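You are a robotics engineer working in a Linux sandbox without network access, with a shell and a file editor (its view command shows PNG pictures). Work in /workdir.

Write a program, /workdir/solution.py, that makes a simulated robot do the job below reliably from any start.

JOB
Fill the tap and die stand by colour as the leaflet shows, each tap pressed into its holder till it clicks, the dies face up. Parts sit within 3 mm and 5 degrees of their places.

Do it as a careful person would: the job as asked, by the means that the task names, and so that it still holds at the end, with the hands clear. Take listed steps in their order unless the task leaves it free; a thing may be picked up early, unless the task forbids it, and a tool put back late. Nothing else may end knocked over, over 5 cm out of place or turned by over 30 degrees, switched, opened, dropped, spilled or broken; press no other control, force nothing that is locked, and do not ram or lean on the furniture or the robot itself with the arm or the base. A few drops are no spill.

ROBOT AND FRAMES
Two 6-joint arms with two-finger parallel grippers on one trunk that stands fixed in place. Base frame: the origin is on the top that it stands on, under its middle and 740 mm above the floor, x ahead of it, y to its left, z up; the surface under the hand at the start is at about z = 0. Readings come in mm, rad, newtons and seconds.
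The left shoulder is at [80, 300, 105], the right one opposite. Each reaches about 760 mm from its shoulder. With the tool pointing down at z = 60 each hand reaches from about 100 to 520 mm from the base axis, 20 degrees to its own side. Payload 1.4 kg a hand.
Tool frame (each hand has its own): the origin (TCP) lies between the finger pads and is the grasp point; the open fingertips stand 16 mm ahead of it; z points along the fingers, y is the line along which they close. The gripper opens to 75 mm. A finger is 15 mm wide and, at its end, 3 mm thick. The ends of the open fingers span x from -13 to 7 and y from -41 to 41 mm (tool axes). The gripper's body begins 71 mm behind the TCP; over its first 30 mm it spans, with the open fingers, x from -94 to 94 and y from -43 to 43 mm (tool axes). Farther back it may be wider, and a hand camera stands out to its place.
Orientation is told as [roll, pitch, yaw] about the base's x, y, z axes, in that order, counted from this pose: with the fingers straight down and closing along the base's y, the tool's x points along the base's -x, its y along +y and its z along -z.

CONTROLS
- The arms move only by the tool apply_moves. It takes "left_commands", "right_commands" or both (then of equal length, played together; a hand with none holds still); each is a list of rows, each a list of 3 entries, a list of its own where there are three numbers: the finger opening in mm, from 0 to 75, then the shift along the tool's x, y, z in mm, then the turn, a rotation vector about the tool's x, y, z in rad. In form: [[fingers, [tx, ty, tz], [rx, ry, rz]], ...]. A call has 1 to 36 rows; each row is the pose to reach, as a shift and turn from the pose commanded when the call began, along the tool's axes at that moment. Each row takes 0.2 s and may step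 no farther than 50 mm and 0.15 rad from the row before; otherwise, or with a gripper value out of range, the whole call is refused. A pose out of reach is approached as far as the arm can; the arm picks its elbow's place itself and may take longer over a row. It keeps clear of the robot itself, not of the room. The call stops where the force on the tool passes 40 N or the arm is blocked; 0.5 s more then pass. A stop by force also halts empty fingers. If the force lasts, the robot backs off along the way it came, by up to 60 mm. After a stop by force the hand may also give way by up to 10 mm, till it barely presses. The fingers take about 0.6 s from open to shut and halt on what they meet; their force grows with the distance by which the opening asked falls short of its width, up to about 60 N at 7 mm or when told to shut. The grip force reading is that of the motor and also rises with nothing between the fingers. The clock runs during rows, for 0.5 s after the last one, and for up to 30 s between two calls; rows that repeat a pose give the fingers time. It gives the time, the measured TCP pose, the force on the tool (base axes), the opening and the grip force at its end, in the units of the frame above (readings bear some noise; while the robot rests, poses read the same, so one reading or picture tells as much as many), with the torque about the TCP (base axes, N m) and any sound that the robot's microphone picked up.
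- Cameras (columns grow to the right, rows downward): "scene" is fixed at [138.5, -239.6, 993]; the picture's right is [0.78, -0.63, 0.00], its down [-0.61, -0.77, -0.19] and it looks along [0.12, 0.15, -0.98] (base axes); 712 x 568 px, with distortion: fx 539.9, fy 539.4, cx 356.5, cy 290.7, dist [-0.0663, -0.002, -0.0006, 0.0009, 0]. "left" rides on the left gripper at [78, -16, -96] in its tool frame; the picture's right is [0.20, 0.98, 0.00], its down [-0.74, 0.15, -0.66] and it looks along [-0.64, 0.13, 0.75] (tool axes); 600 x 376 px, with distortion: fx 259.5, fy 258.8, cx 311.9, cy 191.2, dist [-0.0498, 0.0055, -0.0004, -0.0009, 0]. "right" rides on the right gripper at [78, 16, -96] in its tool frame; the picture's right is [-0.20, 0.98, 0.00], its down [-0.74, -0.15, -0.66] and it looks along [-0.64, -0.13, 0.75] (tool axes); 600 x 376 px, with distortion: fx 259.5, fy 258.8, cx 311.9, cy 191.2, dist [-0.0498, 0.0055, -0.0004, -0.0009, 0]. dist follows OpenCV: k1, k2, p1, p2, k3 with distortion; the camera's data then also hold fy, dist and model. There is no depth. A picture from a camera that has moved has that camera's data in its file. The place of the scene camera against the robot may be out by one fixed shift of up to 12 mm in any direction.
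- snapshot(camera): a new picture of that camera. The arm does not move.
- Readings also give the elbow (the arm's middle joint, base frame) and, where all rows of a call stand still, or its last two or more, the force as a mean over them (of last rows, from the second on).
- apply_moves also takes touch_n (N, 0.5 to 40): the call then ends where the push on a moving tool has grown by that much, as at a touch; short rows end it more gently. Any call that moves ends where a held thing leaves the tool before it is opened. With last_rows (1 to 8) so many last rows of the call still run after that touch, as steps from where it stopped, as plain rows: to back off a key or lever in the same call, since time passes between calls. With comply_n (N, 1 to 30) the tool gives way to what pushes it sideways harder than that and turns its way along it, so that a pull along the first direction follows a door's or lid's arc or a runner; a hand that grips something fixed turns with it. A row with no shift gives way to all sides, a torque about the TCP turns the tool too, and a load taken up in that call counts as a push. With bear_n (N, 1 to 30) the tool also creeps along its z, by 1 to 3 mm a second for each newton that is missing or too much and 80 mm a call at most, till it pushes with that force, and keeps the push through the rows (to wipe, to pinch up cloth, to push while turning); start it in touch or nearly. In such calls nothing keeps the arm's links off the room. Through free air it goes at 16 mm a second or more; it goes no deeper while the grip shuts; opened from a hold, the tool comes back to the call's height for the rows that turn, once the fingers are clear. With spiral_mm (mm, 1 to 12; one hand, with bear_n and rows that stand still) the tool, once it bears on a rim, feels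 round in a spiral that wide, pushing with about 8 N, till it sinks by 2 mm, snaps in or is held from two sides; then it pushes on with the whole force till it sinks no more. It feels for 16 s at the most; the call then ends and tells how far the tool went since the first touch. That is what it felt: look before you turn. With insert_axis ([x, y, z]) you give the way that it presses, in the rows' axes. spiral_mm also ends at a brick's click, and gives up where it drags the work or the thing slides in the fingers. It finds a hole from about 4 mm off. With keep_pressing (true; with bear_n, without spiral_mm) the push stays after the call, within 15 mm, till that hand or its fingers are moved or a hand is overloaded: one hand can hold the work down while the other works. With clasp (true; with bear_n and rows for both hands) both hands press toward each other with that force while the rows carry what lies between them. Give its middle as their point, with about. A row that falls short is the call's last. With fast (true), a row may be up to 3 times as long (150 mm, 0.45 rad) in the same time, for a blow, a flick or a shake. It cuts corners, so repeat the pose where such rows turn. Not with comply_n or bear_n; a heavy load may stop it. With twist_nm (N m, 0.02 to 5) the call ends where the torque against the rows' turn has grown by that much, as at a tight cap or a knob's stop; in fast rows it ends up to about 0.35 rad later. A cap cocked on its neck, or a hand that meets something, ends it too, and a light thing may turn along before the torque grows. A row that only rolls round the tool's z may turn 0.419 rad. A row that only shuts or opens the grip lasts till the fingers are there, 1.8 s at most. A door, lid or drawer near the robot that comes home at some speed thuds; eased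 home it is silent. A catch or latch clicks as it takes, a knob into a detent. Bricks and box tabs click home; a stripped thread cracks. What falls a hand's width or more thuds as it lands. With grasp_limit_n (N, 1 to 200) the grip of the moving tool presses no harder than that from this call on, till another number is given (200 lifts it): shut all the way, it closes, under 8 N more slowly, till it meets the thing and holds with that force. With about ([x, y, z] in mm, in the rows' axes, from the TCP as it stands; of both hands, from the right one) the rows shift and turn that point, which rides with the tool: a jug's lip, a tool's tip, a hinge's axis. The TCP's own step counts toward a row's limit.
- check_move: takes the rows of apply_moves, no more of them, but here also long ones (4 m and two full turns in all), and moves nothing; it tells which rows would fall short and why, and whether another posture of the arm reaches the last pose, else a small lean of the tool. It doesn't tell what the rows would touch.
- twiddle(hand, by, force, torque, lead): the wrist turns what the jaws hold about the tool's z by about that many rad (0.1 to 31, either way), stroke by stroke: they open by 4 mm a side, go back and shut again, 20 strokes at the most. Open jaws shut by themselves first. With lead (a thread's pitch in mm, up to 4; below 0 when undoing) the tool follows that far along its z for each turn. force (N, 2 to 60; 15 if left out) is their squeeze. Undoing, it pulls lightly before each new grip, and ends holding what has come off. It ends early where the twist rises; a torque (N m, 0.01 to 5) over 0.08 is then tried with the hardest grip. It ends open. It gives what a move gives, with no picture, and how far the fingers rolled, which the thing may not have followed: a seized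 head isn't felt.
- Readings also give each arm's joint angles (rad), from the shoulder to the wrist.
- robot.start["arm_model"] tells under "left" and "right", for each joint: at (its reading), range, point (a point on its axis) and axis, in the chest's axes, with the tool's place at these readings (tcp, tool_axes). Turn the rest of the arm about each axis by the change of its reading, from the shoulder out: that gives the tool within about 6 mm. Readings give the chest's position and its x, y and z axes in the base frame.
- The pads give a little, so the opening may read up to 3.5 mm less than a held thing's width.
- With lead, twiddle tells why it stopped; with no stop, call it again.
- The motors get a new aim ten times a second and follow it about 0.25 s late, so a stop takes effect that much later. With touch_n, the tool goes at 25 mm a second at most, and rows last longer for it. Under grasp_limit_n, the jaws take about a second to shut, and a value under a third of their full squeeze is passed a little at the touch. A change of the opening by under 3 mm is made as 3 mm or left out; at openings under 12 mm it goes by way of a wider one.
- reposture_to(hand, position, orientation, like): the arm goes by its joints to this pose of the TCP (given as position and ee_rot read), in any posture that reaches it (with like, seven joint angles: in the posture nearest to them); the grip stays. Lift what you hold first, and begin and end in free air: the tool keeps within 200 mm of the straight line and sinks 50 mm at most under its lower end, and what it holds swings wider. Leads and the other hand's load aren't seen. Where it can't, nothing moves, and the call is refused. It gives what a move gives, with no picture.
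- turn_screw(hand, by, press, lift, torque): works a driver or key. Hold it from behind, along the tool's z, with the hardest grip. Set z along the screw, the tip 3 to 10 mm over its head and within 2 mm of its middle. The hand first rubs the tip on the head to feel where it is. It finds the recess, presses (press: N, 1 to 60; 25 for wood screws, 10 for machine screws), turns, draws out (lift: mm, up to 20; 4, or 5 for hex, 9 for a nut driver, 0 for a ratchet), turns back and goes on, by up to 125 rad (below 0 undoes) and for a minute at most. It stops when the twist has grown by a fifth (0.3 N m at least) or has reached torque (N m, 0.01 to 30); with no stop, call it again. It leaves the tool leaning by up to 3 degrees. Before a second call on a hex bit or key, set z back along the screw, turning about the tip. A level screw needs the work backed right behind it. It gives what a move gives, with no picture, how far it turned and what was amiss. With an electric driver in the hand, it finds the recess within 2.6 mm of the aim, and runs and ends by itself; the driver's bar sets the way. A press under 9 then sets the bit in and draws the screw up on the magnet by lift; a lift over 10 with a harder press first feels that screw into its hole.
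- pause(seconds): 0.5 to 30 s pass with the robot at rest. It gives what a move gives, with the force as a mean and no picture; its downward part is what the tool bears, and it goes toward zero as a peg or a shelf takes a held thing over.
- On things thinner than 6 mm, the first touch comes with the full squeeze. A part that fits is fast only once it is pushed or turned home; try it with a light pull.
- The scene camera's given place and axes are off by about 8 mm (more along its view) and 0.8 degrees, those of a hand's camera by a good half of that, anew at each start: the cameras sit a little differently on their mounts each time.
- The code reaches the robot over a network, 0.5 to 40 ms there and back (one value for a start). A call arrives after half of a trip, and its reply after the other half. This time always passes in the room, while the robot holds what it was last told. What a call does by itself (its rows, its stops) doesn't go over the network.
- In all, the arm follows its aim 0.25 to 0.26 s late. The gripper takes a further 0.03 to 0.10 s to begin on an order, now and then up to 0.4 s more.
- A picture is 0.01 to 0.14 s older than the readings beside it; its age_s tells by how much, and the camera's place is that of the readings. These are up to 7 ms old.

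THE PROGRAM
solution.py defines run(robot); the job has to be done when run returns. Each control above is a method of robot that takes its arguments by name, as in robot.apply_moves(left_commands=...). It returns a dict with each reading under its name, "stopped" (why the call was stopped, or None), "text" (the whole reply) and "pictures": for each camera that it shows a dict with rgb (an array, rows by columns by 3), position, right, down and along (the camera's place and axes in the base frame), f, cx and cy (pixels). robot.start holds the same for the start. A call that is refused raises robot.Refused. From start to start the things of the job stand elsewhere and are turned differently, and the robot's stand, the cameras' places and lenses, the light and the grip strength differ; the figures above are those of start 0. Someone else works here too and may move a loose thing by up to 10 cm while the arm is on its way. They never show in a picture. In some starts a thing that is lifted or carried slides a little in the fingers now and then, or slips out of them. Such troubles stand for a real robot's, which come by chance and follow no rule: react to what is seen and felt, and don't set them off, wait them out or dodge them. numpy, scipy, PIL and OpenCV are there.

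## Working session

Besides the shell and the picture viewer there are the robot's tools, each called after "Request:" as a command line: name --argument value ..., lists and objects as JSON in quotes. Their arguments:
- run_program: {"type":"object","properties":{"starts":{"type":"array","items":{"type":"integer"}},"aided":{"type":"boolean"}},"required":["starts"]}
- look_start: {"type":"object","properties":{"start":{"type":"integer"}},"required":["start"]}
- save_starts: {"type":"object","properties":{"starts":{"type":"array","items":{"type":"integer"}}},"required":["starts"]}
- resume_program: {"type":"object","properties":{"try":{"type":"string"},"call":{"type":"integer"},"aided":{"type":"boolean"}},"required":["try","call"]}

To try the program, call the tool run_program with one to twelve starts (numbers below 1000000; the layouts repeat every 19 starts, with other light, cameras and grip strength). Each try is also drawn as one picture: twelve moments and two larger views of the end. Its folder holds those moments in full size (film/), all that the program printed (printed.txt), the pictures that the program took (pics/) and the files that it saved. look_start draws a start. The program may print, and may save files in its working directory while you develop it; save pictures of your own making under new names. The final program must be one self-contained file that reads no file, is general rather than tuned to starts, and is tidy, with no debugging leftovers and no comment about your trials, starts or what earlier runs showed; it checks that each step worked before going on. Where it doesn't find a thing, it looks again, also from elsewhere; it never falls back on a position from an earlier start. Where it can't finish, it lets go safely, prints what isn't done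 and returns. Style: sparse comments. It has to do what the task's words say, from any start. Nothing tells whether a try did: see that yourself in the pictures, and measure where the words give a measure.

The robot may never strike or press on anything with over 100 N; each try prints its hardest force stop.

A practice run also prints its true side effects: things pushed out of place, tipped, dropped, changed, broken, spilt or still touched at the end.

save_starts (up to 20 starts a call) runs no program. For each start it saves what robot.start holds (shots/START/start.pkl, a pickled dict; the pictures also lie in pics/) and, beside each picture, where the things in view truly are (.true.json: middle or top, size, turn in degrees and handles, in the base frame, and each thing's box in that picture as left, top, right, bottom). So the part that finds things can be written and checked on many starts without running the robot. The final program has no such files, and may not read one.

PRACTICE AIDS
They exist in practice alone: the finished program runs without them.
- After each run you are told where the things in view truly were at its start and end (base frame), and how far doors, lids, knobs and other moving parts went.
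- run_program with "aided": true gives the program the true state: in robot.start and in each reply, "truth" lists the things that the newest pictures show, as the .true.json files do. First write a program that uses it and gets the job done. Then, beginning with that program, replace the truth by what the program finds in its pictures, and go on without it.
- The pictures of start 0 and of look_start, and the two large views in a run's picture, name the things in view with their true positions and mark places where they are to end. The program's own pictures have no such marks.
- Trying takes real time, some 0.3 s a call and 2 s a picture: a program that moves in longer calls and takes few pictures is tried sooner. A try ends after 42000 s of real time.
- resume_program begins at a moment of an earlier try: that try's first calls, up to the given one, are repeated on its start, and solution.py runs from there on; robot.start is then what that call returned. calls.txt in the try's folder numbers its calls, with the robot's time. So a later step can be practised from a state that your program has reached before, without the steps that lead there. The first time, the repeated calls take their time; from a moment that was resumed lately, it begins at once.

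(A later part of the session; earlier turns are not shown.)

View /workdir/tmp/m0.png

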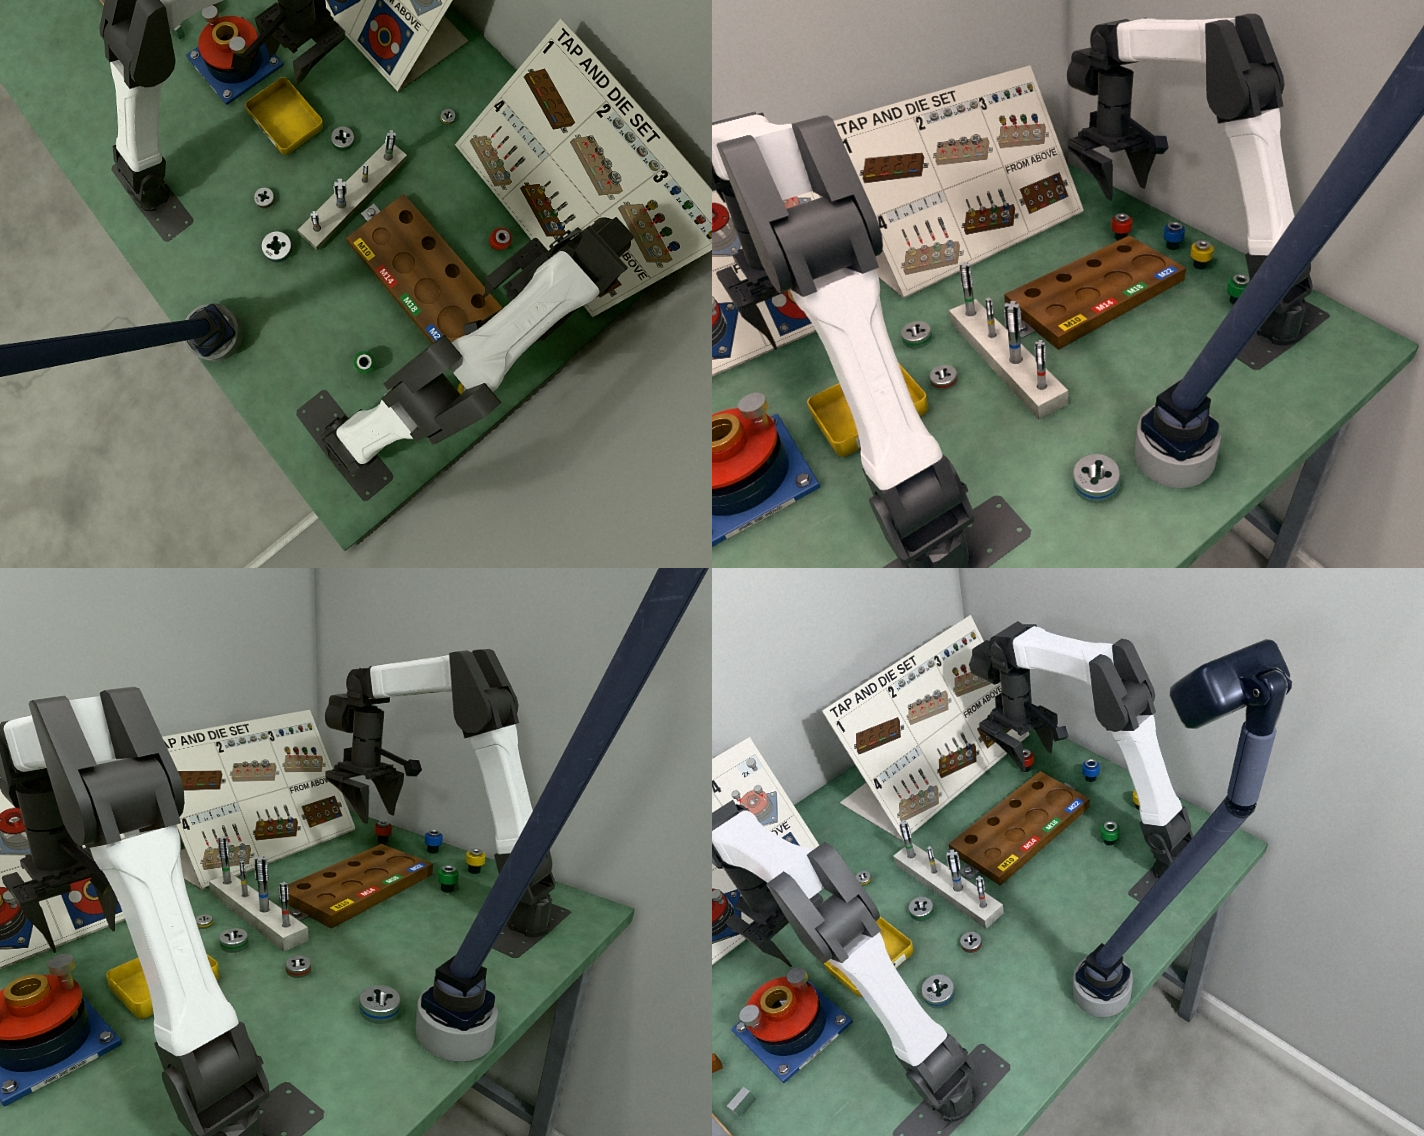

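View /workdir/tmp/m1.png

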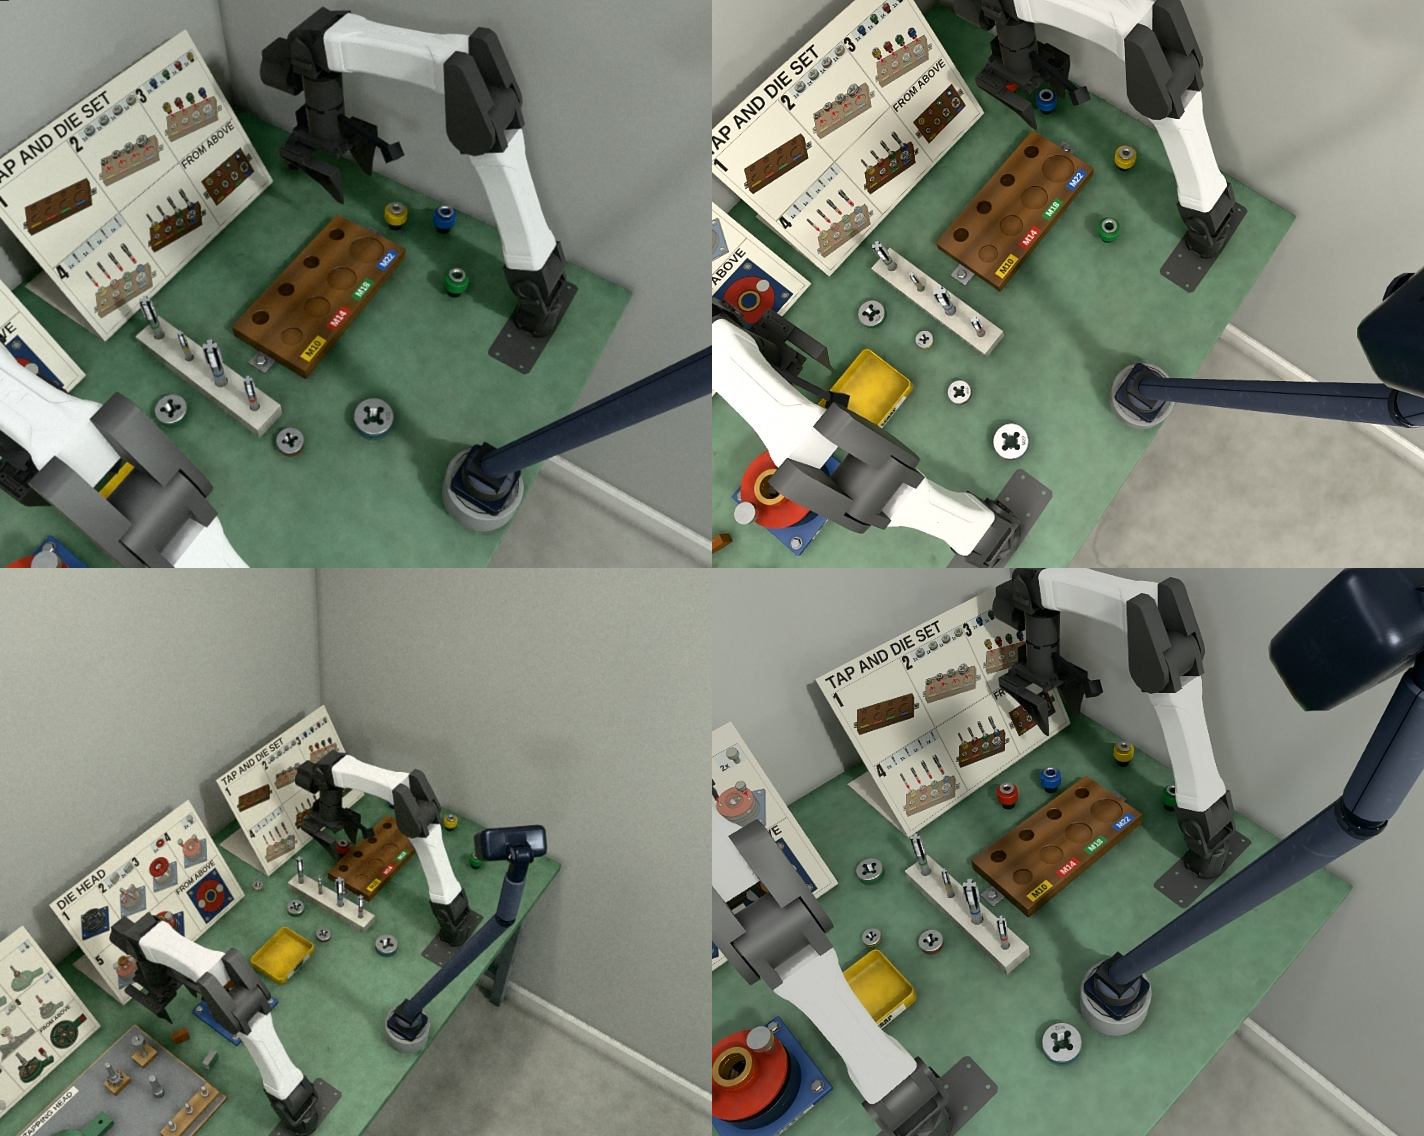

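View /workdir/tmp/m2.png

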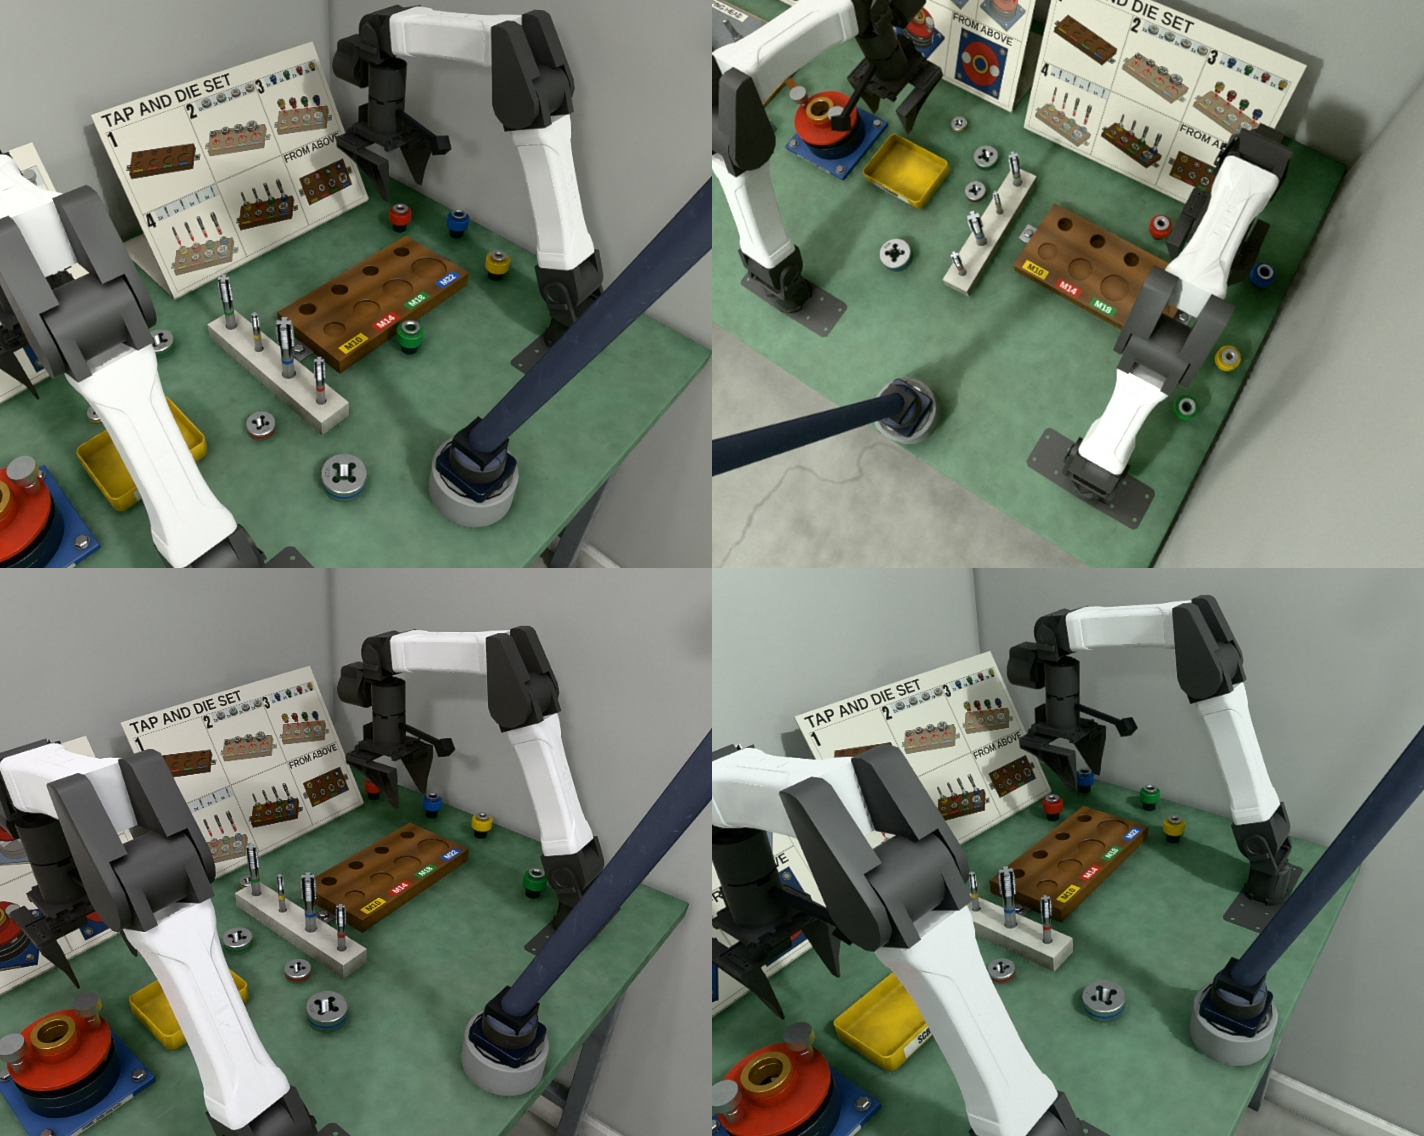

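View /workdir/tmp/m3.png

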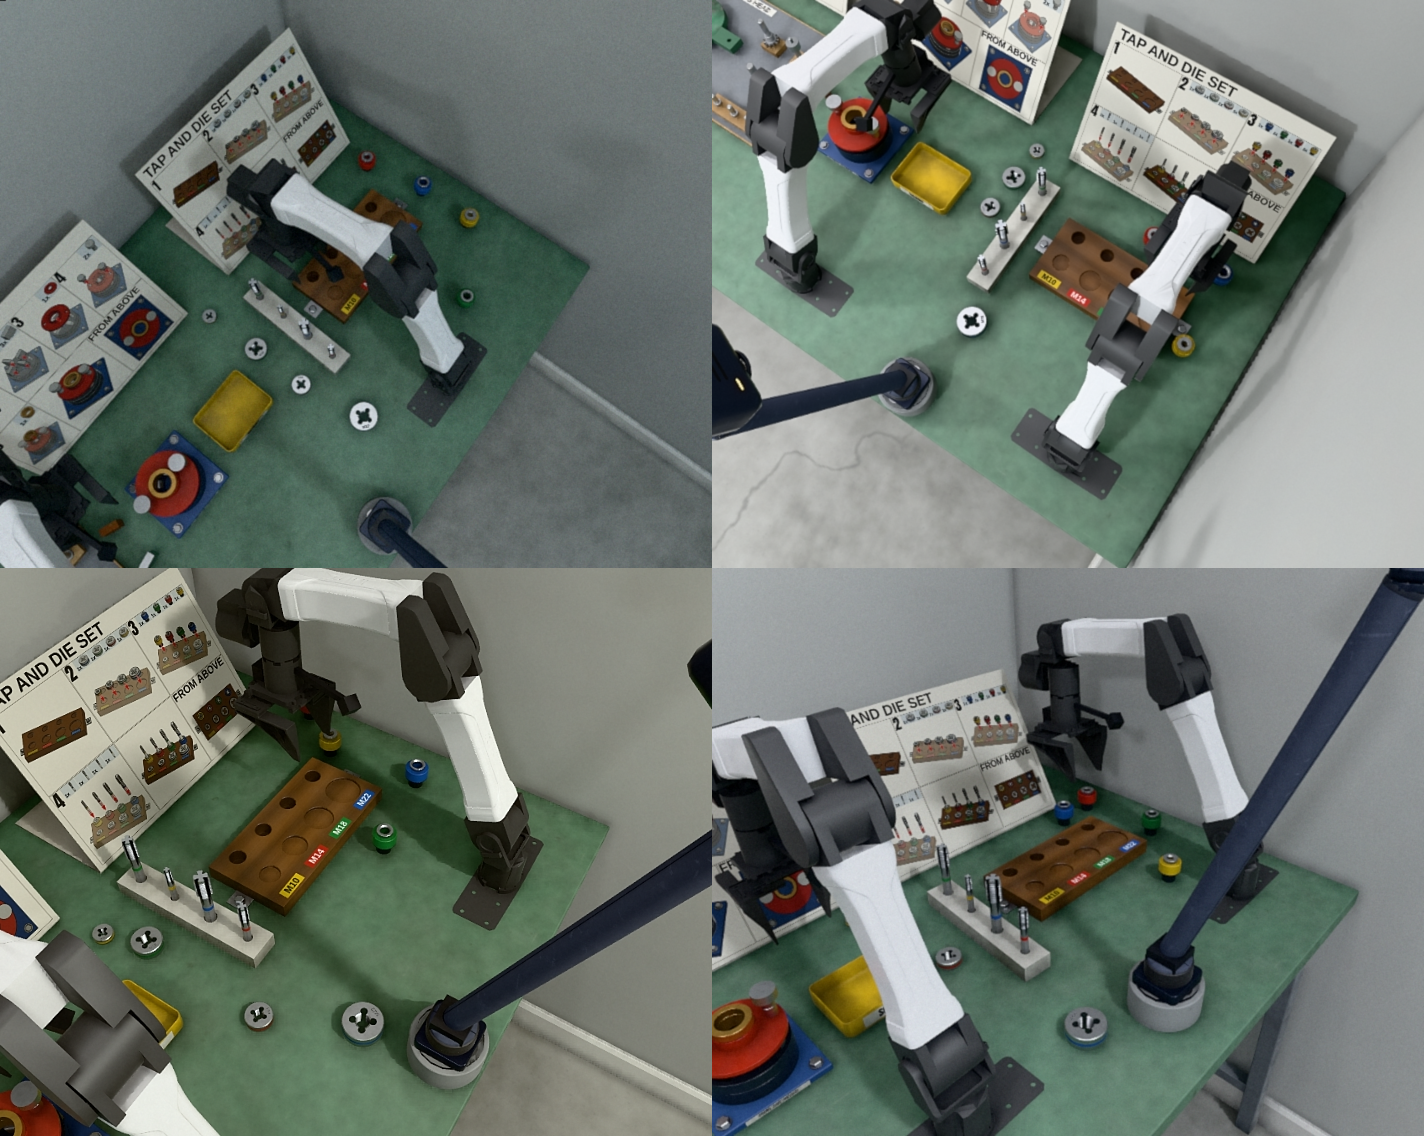

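View /workdir/tmp/m4.png

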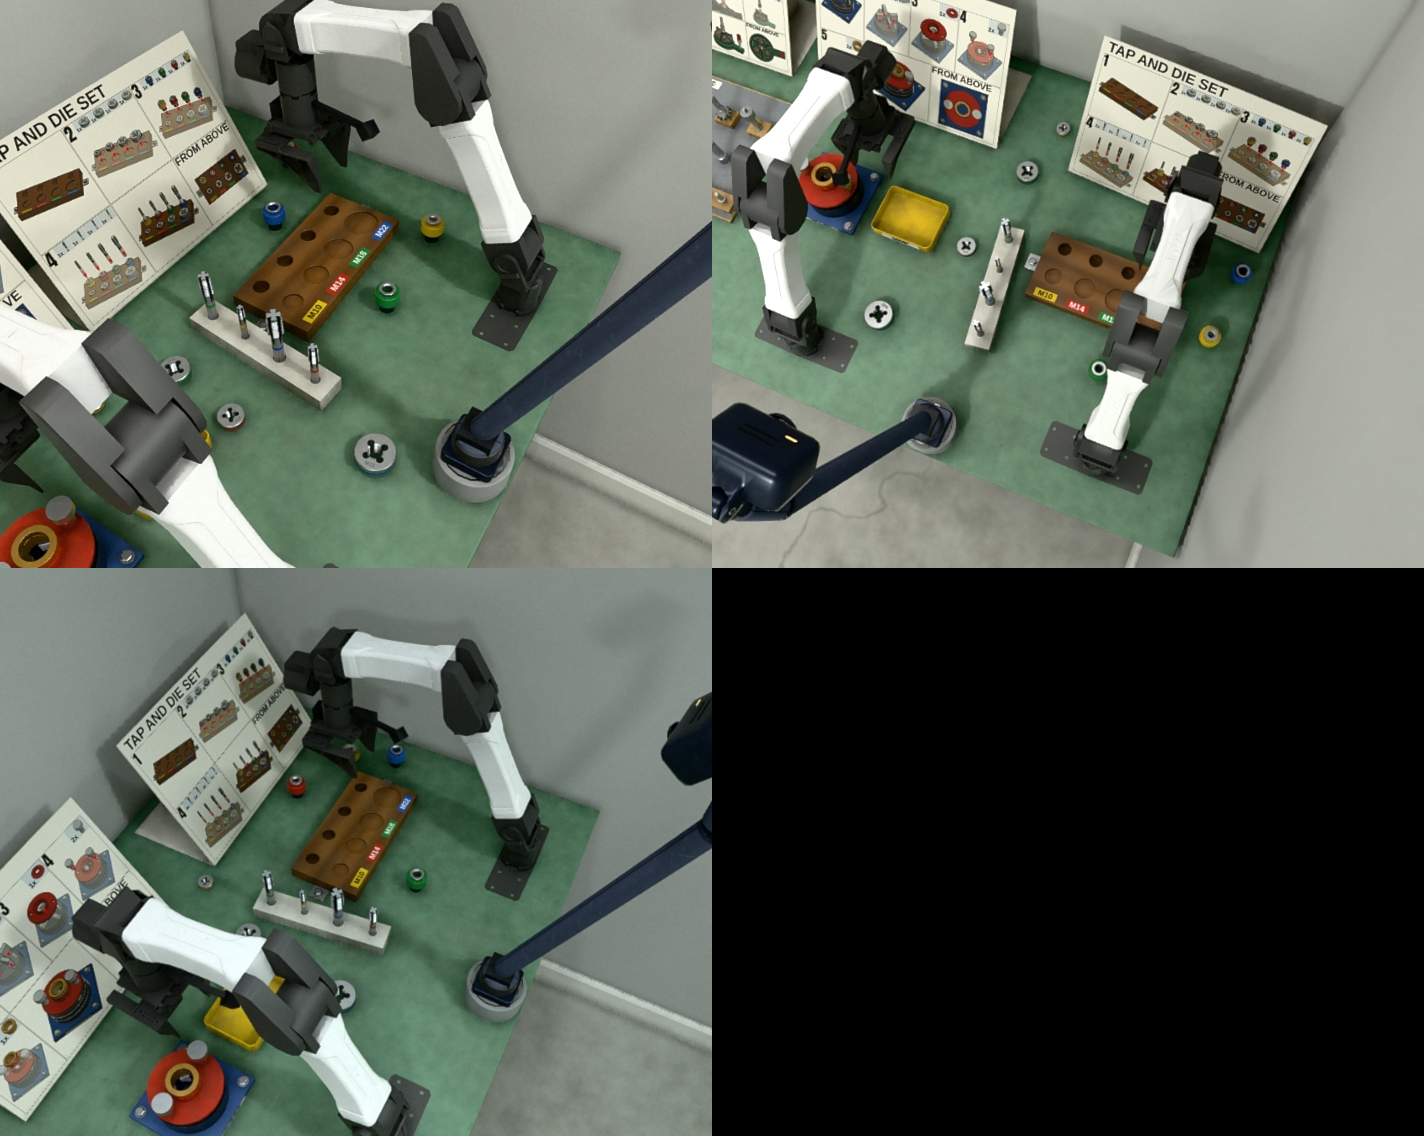

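```bash
cd /workdir; python3 -c "
import json,pickle,numpy as np
for i in range(19):
    d=pickle.load(open(f'shots/{i}/start.pkl','rb'))
    t=json.load(open(f'shots/{i}/pics/000_scene.true.json'))['things']
    s=''
    D={x['name']:x for x in t}
    for k in ['tap holder','banded die','ringed tap']:
        for c in ['yellow','red','green','blue']:
            x=D.get(c+' '+k)
            s+=(' %4d,%4d'%tuple(x['centre'][:2]) if x else '    none  ')
        s+=' |'
    print(i,s, D['red ringed tap']['yaw'], np.round(d['pictures']['scene']['position']), round(d['pictures']['scene']['f']), d['left_position'], d['right_position'])
print(set(x['name'] for i in range(19) for x in json.load(open(f'shots/{i}/pics/000_scene.true.json'))['things']))
print(set((x['name'],tuple(x['size']),x['tilt']) for i in range(19) for x in json.load(open(f'shots/{i}/pics/000_scene.true.json'))['things'] if 'tap' in x['name'] or 'die' in x['name']))
"
```

```text
0   290,-361  514,-192  177,-210  508,-326 |  612,  63  226, 153  418, 154  186,  59 |  393,  54  264,  36  457,  63  329,  45 | -82.0 [ 138. -240.  993.] 540 [398.0, 293.5, 113.0] [398.5, -293.6, 121.3]
1   257,-346  416,-304  148,-312  331,-356 |  472, 208  298, 153  403, 138   31, 103 |  310,  60  180,  69  374,  56  245,  64 | -94.0 [-289.  422.  624.] 622 [397.0, 294.1, 113.1] [398.0, -293.8, 121.3]
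2   243,-413  478,-398  236,-310  364,-434 |  461,  80  246,  52  372,  80   99,  34 |  453,  -3  324,  10  518,  -9  389,   4 | -96.0 [-292.  488.  512.] 560 [395.8, 293.9, 114.1] [397.7, -293.3, 122.4]
3   211,-413  483,-348  202,-289  349,-415 |  512,  96  242,  71  366,  77  212, 182 |  402,   6  272,   6  467,   6  337,   6 | -90.0 [-368.  529. 1073.] 718 [397.2, 293.6, 106.5] [398.6, -294.0, 121.1]
4   348,-346  584,-370  192,-276  275,-386 |  475, 206  252,  82  419, 140  175, -10 |  448,  65  318,  74  513,  61  383,  70 | -94.0 [-47. 359. 899.] 683 [397.4, 293.3, 113.0] [398.2, -293.1, 121.5]
5   261,-342  534,-350  204,-206  449,-358 |  344, 129  242, 164  443, 147  126, 177 |  400,  66  270,  68  465,  65  335,  67 | -91.0 [ 24. 203. 991.] 608 [397.0, 293.1, 113.0] [398.2, -293.6, 121.2]
6   270,-623  454,-359  135,-540  453,-603 |  563,-126  320,-103  430,-126  173,-167 |  402,-194  272,-194  467,-194  337,-194 | -90.0 [-385.  717. 1457.] 718 [395.1, 293.4, 114.5] [398.1, -293.5, 121.1]
7   323,-386  399,-154  183,-362  372,-238 |  341, 188  267, 127  447, 117    8, 100 |  302,  56  172,  56  367,  56  237,  56 | -90.0 [-202.  303.  824.] 599 [397.2, 293.5, 113.4] [398.9, -293.9, 121.7]
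8   227,-341  427,-324  212,-118  346,-385 |  409, 270  244, 126  462, 146  112, 103 |  340,  54  210,  52  405,  55  275,  53 | -89.0 [-228.  409.  700.] 670 [398.3, 293.5, 112.6] [397.3, -293.5, 121.2]
9   331,-399  484,-196  226,-376  493,-388 |  495, 239  388, 130  457, 151  211, 180 |  370,  62  240,  55  435,  66  305,  58 | -87.0 [  14. -289.  992.] 600 [395.1, 293.6, 117.0] [398.7, -293.8, 121.0]
10   328,-430  585,-405  154,-330  446,-428 |  526, -21  299,  68  412,  89  211,  96 |  402,   6  272,   6  467,   6  337,   6 | -90.0 [-223.  482.  638.] 630 [398.0, 293.0, 112.7] [398.7, -293.7, 121.4]
11   254,-361  480,-307  343,-440  488,-433 |  582,  79  302,  73  491,  96  155,  47 |  402,   6  272,   6    none    337,   6 | -90.0 [-116.  532.  639.] 630 [398.3, 293.2, 113.8] [397.8, -293.7, 122.2]
12   221,-611  484,-591  125,-453  347,-615 |  528,-105  286,-110  404,-111  149,-135 |  400,-197  270,-192  465,-199  335,-194 | -92.0 [  88.  -23. 1113.] 556 [399.0, 293.4, 113.1] [398.0, -293.1, 120.8]
13   334,-374  484,-220    none    492,-365 |  526,  75  372,  81  448,  78  163, -25 |  383,   9  253,   8  448,  10  318,   8 | -89.0 [ -29. -352. 1321.] 718 [397.5, 293.2, 113.1] [398.0, -292.9, 121.6]
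14   428,-390  513,-453  238,-251  265,-404 |  496, 104  230,  89  430,  82  108,  27 |  437,   9  307,   7  502,   9  372,   8 | -89.0 [-80. 384. 877.] 718 [397.3, 293.7, 113.3] [397.7, -293.4, 121.5]
15   163,-246  437,-343  279,-352  431,-265 |  466, 190  280, 145  383, 155   44, 110 |  323,  63  193,  72  388,  59  258,  68 | -94.0 [-296.  504.  623.] 605 [398.4, 293.7, 103.1] [398.2, -294.2, 121.6]
16   238,-354  561,-396  228,-181  484,-243 |  492, 187  312, 104  426,  86  113,  54 |  368,  -8  239,   3  433, -14  304,  -3 | -95.0 [-90. 443. 843.] 701 [398.1, 293.8, 110.4] [398.7, -294.3, 121.4]
17   344,-419  493,-341  207,-247  486,-436 |  663,   6  346,  85  540,  35  154, 183 |  321,   1  192, -16  385,   9  256,  -8 | -83.0 [ -62. -293. 1332.] 718 [397.6, 292.9, 113.3] [398.5, -292.7, 121.8]
18   468,-377  526,-246  210,-144  380,-418 |  569,  30  333,  94  432,  94  230, 126 |  361,  13  232,  -4  426,  21  297,   4 | -83.0 [ -45.  593. 1146.] 718 [397.6, 293.5, 113.7] [398.1, -294.4, 121.4]
{'green banded die', 'draining block', 'yellow banded die', 'yellow ringed tap', 'green tap holder', 'red tap holder', 'pipe guide', 'green ringed tap', 'chaser', 'blue banded die', 'tap set leaflet', 'knurled nut', 'red banded die', 'yellow tap holder', 'red ringed tap', 'die head cover', 'blue tap holder', 'die head leaflet', 'blue ringed tap', 'scrap tray'}
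{('green banded die', (45.0, 45.0, 18.0), 0), ('green ringed tap', (17.0, 17.0, 112.0), 0), ('blue tap holder', (38.0, 38.0, 46.0), 0), ('blue banded die', (55.0, 55.0, 22.0), 0), ('die head leaflet', (420.0, 193.0, 265.0), 0), ('green tap holder', (38.0, 38.0, 46.0), 0), ('red ringed tap', (14.0, 14.0, 98.0), 0), ('yellow banded die', (30.0, 30.0, 11.0), 0), ('yellow ringed tap', (10.0, 10.0, 88.0), 0), ('red banded die', (38.0, 38.0, 14.0), 0), ('red tap holder', (38.0, 38.0, 46.0), 0), ('blue ringed tap', (21.0, 21.0, 118.0), 0), ('die head cover', (115.0, 116.0, 21.0), 0), ('tap set leaflet', (420.0, 193.0, 265.0), 0), ('yellow tap holder', (38.0, 38.0, 46.0), 0)}
```

Request:
look_start --start 16

```text
clock: 0.0
left_position: [398.1, 293.8, 110.4]
left_ee_rot: [-0.013, 0.005, 0.009]
left_force: [-0.6, 0.1, 0.3]
left_wrist_torque: [0.02, -0.01, 0.02]
left_finger_gap: 75.0
left_gripper_force: 0.1
left_joint angles: [0.009, 0.436, 0.0, 1.351, 1.36, 1.559, 0.019]
left_elbow: [191.1, 299.0, 344.0]
right_position: [398.7, -294.3, 121.4]
right_ee_rot: [0.014, 0.02, -0.005]
right_force: [0.3, -1.0, -0.6]
right_wrist_torque: [0.0, -0.02, 0.03]
right_finger_gap: 75.0
right_gripper_force: 0.1
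right_joint angles: [0.009, 0.452, 0.0, 1.286, 1.421, 1.557, 0.014]
right_elbow: [195.2, -299.0, 341.9]
chest position: [-0.1, 0.1, 105.0]
chest axes: [[1.0, 0.0, 0.0], [0.0, 1.0, 0.0], [0.0, 0.0, 1.0]]
pictures: runs/002_start16/pics/000_scene.png, runs/002_start16/pics/000_right.png, runs/002_start16/pics/000_left.png
```

```bash
cd /workdir; python3 -c "
import cv2,numpy as np
a=cv2.imread('shots/16/pics/000_scene.png')[20:440,0:450]
cv2.imwrite('tmp/a.png',cv2.resize(a,None,fx=3,fy=3,interpolation=cv2.INTER_CUBIC))
"; grep -h leaflet shots/*/pics/000_scene.true.json | python3 -c "
import sys,json,re
s=sys.stdin.read()
for m in re.findall(r'\{\"name\": \"[^\"]*(?:leaflet|block|tray)\"[^}]*\}',s): print(m)
"
```

```text
{"name": "scrap tray", "centre": [257.0, 261.0, 15.0], "size": [130.0, 100.0, 30.0], "yaw": -90.0, "tilt": 0, "foot_top_z": [0.0, 30.0], "box": [130, 382, 205, 462]}
{"name": "die head leaflet", "centre": [566.0, 378.0, 133.0], "size": [420.0, 193.0, 265.0], "yaw": -90.0, "tilt": 0, "foot_top_z": [0.0, 265.0], "box": [-13, 152, 127, 414]}
{"name": "tap set leaflet", "centre": [566.0, -183.0, 133.0], "size": [420.0, 193.0, 265.0], "yaw": -89.0, "tilt": 0, "foot_top_z": [0.0, 265.0], "box": [102, 10, 358, 270]}
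```

View /workdir/tmp/a.png

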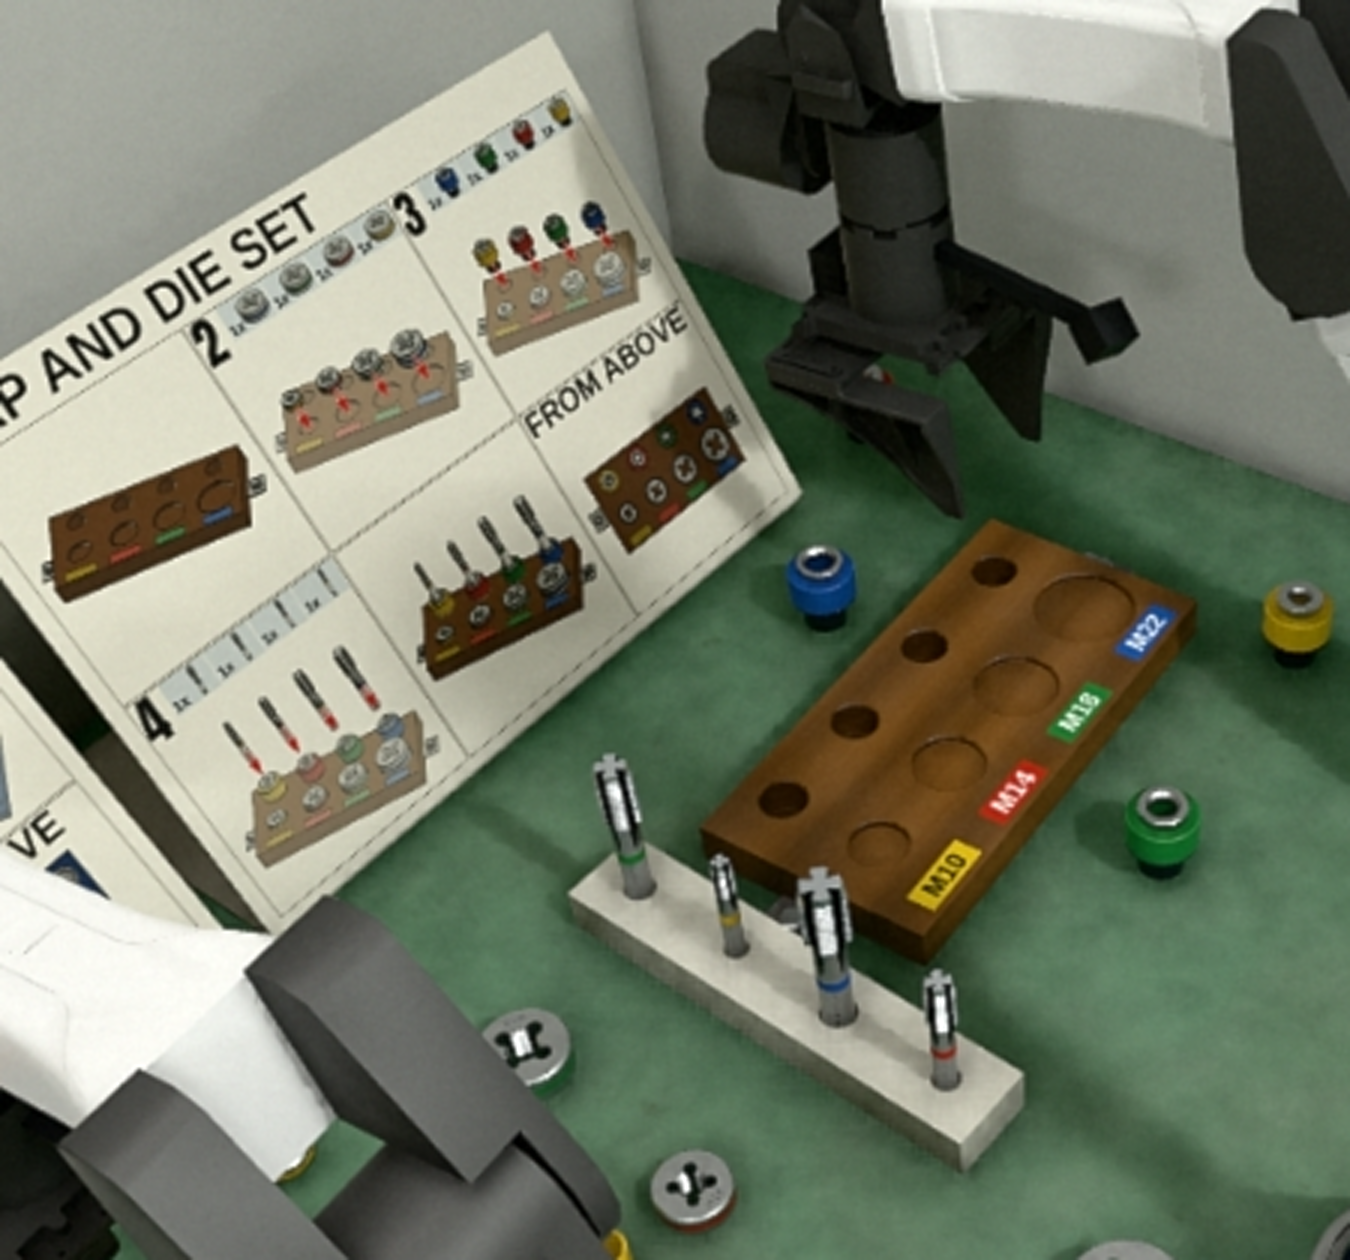

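View /workdir/runs/002_start16/pics/000_scene.png

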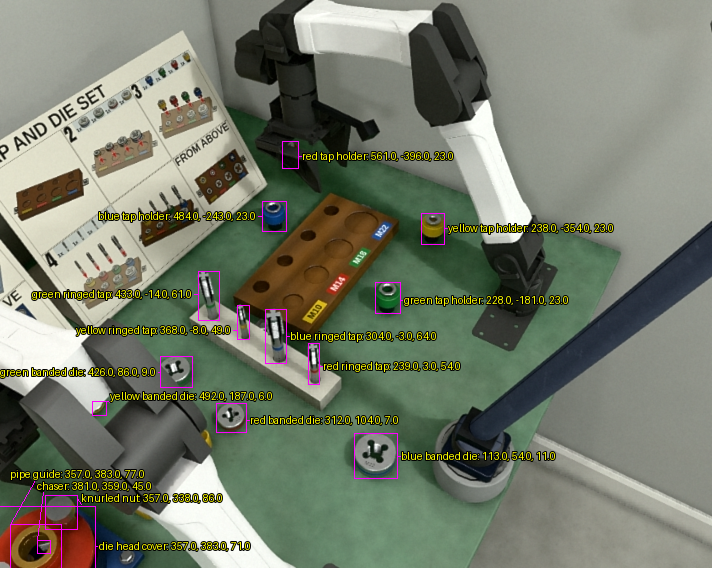

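```bash
cd /workdir; ls -R runs | head; python3 -c "
import cv2,numpy as np
ims=[np.hstack([cv2.imread(f'shots/{i}/pics/000_left.png'),cv2.imread(f'shots/{i}/pics/000_right.png')]) for i in (3,7,12)]
cv2.imwrite('tmp/a.png',np.vstack(ims))
import pickle
for i in range(19):
    d=pickle.load(open(f'shots/{i}/start.pkl','rb'))
    print(i,[ (c,p['rgb'].shape[:2],p['f'],p['cx'],p['cy'],p['dist'][:2]) for c,p in d['pictures'].items()])
"
```

```text
runs:
002_start16

runs/002_start16:
pics

runs/002_start16/pics:
000_left.json
000_left.png
000_right.json
0 [('scene', (568, 712), 539.9, 356.5, 290.7, array([-0.0663, -0.002 ])), ('right', (376, 600), 259.5, 311.9, 191.2, array([-0.0498,  0.0055])), ('left', (376, 600), 259.5, 311.9, 191.2, array([-0.0498,  0.0055]))]
1 [('scene', (568, 712), 622.0, 356.5, 290.7, array([-0.0663, -0.002 ])), ('right', (376, 600), 259.5, 311.9, 191.2, array([-0.0498,  0.0055])), ('left', (376, 600), 259.5, 311.9, 191.2, array([-0.0498,  0.0055]))]
2 [('scene', (568, 712), 560.1, 356.5, 290.7, array([-0.0663, -0.002 ])), ('right', (376, 600), 259.5, 311.9, 191.2, array([-0.0498,  0.0055])), ('left', (376, 600), 259.5, 311.9, 191.2, array([-0.0498,  0.0055]))]
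3 [('scene', (568, 712), 717.8, 356.5, 290.7, array([-0.0663, -0.002 ])), ('right', (376, 600), 259.5, 311.9, 191.2, array([-0.0498,  0.0055])), ('left', (376, 600), 259.5, 311.9, 191.2, array([-0.0498,  0.0055]))]
4 [('scene', (568, 712), 683.0, 356.5, 290.7, array([-0.0663, -0.002 ])), ('right', (376, 600), 259.5, 311.9, 191.2, array([-0.0498,  0.0055])), ('left', (376, 600), 259.5, 311.9, 191.2, array([-0.0498,  0.0055]))]
5 [('scene', (568, 712), 607.9, 356.5, 290.7, array([-0.0663, -0.002 ])), ('right', (376, 600), 259.5, 311.9, 191.2, array([-0.0498,  0.0055])), ('left', (376, 600), 259.5, 311.9, 191.2, array([-0.0498,  0.0055]))]
6 [('scene', (568, 712), 717.8, 356.5, 290.7, array([-0.0663, -0.002 ])), ('right', (376, 600), 259.5, 311.9, 191.2, array([-0.0498,  0.0055])), ('left', (376, 600), 259.5, 311.9, 191.2, array([-0.0498,  0.0055]))]
7 [('scene', (568, 712), 599.0, 356.5, 290.7, array([-0.0663, -0.002 ])), ('right', (376, 600), 259.5, 311.9, 191.2, array([-0.0498,  0.0055])), ('left', (376, 600), 259.5, 311.9, 191.2, array([-0.0498,  0.0055]))]
8 [('scene', (568, 712), 669.8, 356.5, 290.7, array([-0.0663, -0.002 ])), ('right', (376, 600), 259.5, 311.9, 191.2, array([-0.0498,  0.0055])), ('left', (376, 600), 259.5, 311.9, 191.2, array([-0.0498,  0.0055]))]
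9 [('scene', (568, 712), 600.4, 356.5, 290.7, array([-0.0663, -0.002 ])), ('right', (376, 600), 259.5, 311.9, 191.2, array([-0.0498,  0.0055])), ('left', (376, 600), 259.5, 311.9, 191.2, array([-0.0498,  0.0055]))]
10 [('scene', (568, 712), 630.4, 356.5, 290.7, array([-0.0663, -0.002 ])), ('right', (376, 600), 259.5, 311.9, 191.2, array([-0.0498,  0.0055])), ('left', (376, 600), 259.5, 311.9, 191.2, array([-0.0498,  0.0055]))]
11 [('scene', (568, 712), 629.8, 356.5, 290.7, array([-0.0663, -0.002 ])), ('right', (376, 600), 259.5, 311.9, 191.2, array([-0.0498,  0.0055])), ('left', (376, 600), 259.5, 311.9, 191.2, array([-0.0498,  0.0055]))]
12 [('scene', (568, 712), 555.9, 356.5, 290.7, array([-0.0663, -0.002 ])), ('right', (376, 600), 259.5, 311.9, 191.2, array([-0.0498,  0.0055])), ('left', (376, 600), 259.5, 311.9, 191.2, array([-0.0498,  0.0055]))]
13 [('scene', (568, 712), 717.8, 356.5, 290.7, array([-0.0663, -0.002 ])), ('right', (376, 600), 259.5, 311.9, 191.2, array([-0.0498,  0.0055])), ('left', (376, 600), 259.5, 311.9, 191.2, array([-0.0498,  0.0055]))]
14 [('scene', (568, 712), 717.8, 356.5, 290.7, array([-0.0663, -0.002 ])), ('right', (376, 600), 259.5, 311.9, 191.2, array([-0.0498,  0.0055])), ('left', (376, 600), 259.5, 311.9, 191.2, array([-0.0498,  0.0055]))]
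15 [('scene', (568, 712), 604.7, 356.5, 290.7, array([-0.0663, -0.002 ])), ('right', (376, 600), 259.5, 311.9, 191.2, array([-0.0498,  0.0055])), ('left', (376, 600), 259.5, 311.9, 191.2, array([-0.0498,  0.0055]))]
16 [('scene', (568, 712), 701.3, 356.5, 290.7, array([-0.0663, -0.002 ])), ('right', (376, 600), 259.5, 311.9, 191.2, array([-0.0498,  0.0055])), ('left', (376, 600), 259.5, 311.9, 191.2, array([-0.0498,  0.0055]))]
17 [('scene', (568, 712), 717.8, 356.5, 290.7, array([-0.0663, -0.002 ])), ('right', (376, 600), 259.5, 311.9, 191.2, array([-0.0498,  0.0055])), ('left', (376, 600), 259.5, 311.9, 191.2, array([-0.0498,  0.0055]))]
18 [('scene', (568, 712), 717.8, 356.5, 290.7, array([-0.0663, -0.002 ])), ('right', (376, 600), 259.5, 311.9, 191.2, array([-0.0498,  0.0055])), ('left', (376, 600), 259.5, 311.9, 191.2, array([-0.0498,  0.0055]))]
```

View /workdir/tmp/a.png

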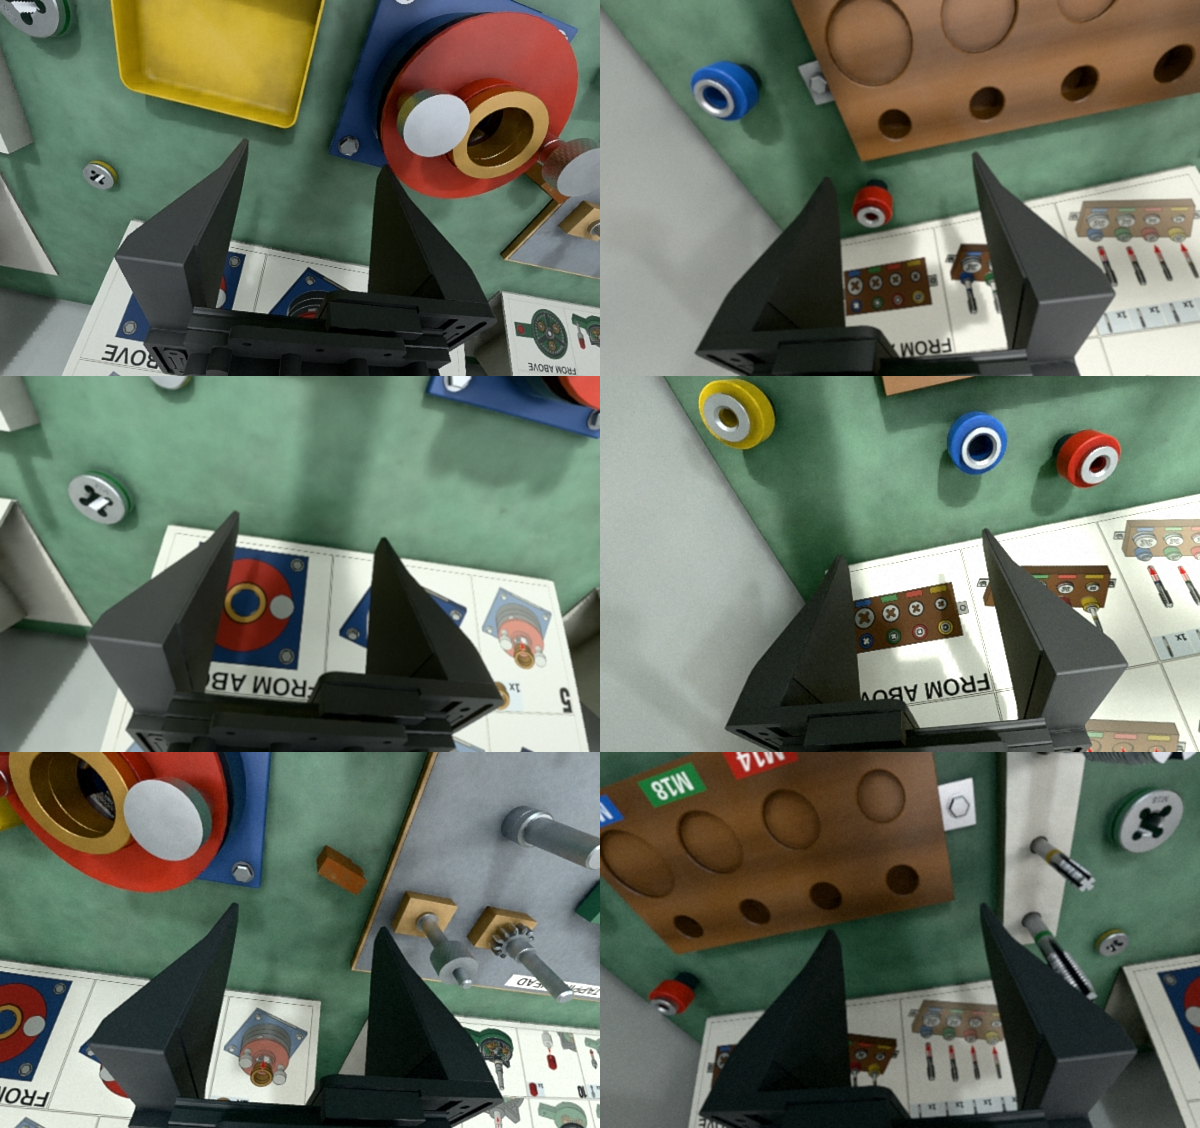

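```bash
cd /workdir; cat > solution.py <<'EOF'
import time, os, sys, numpy as np
def run(robot):
    print(os.getcwd(), [a for a in dir(robot) if not a.startswith('_')])
    print(robot.start.keys())
    t=time.time()
    r=robot.apply_moves(right_commands=[[75,[0,0,-20*i],[0,0,0]] for i in range(1,5)])
    print(time.time()-t); print(r['text']); print(r.keys(), r['pictures'].keys())
    print(r.get('truth'))
    t=time.time()
    r=robot.snapshot(camera='right')
    print(time.time()-t); print(r['text']); print(r.keys(), r['pictures'].keys())
    r=robot.check_move(right_commands=[[75,[-300,0,0],[0,0,0]]])
    print(r)
    for k in range(3):
        r=robot.apply_moves(right_commands=[[75,[0,1,0],[0,0,0]]])
        print(r['clock'],r['right_position'],r['right_ee_rot'],r['right_force'],r['right_joint angles'])
    for k in range(8):
        r=robot.apply_moves(right_commands=[[75,[0,-1,0],[0,0,0]]])
        print(r['clock'],r['right_position'],r['right_ee_rot'],r['right_force'],r['right_joint angles'])
    for k in range(8):
        r=robot.apply_moves(right_commands=[[75,[2,0,0],[0,0,0]]])
        print(r['clock'],r['right_position'],r['right_ee_rot'],r['right_force'],r['right_joint angles'])
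    for k in range(8):
        r=robot.apply_moves(right_commands=[[75,[0,0,2],[0,0,0]]])
        print(r['clock'],r['right_position'],r['right_ee_rot'],r['right_force'],r['right_joint angles'])
    r=robot.pause(seconds=1); print(r['text'])
EOF
```

```text
(no output)
```

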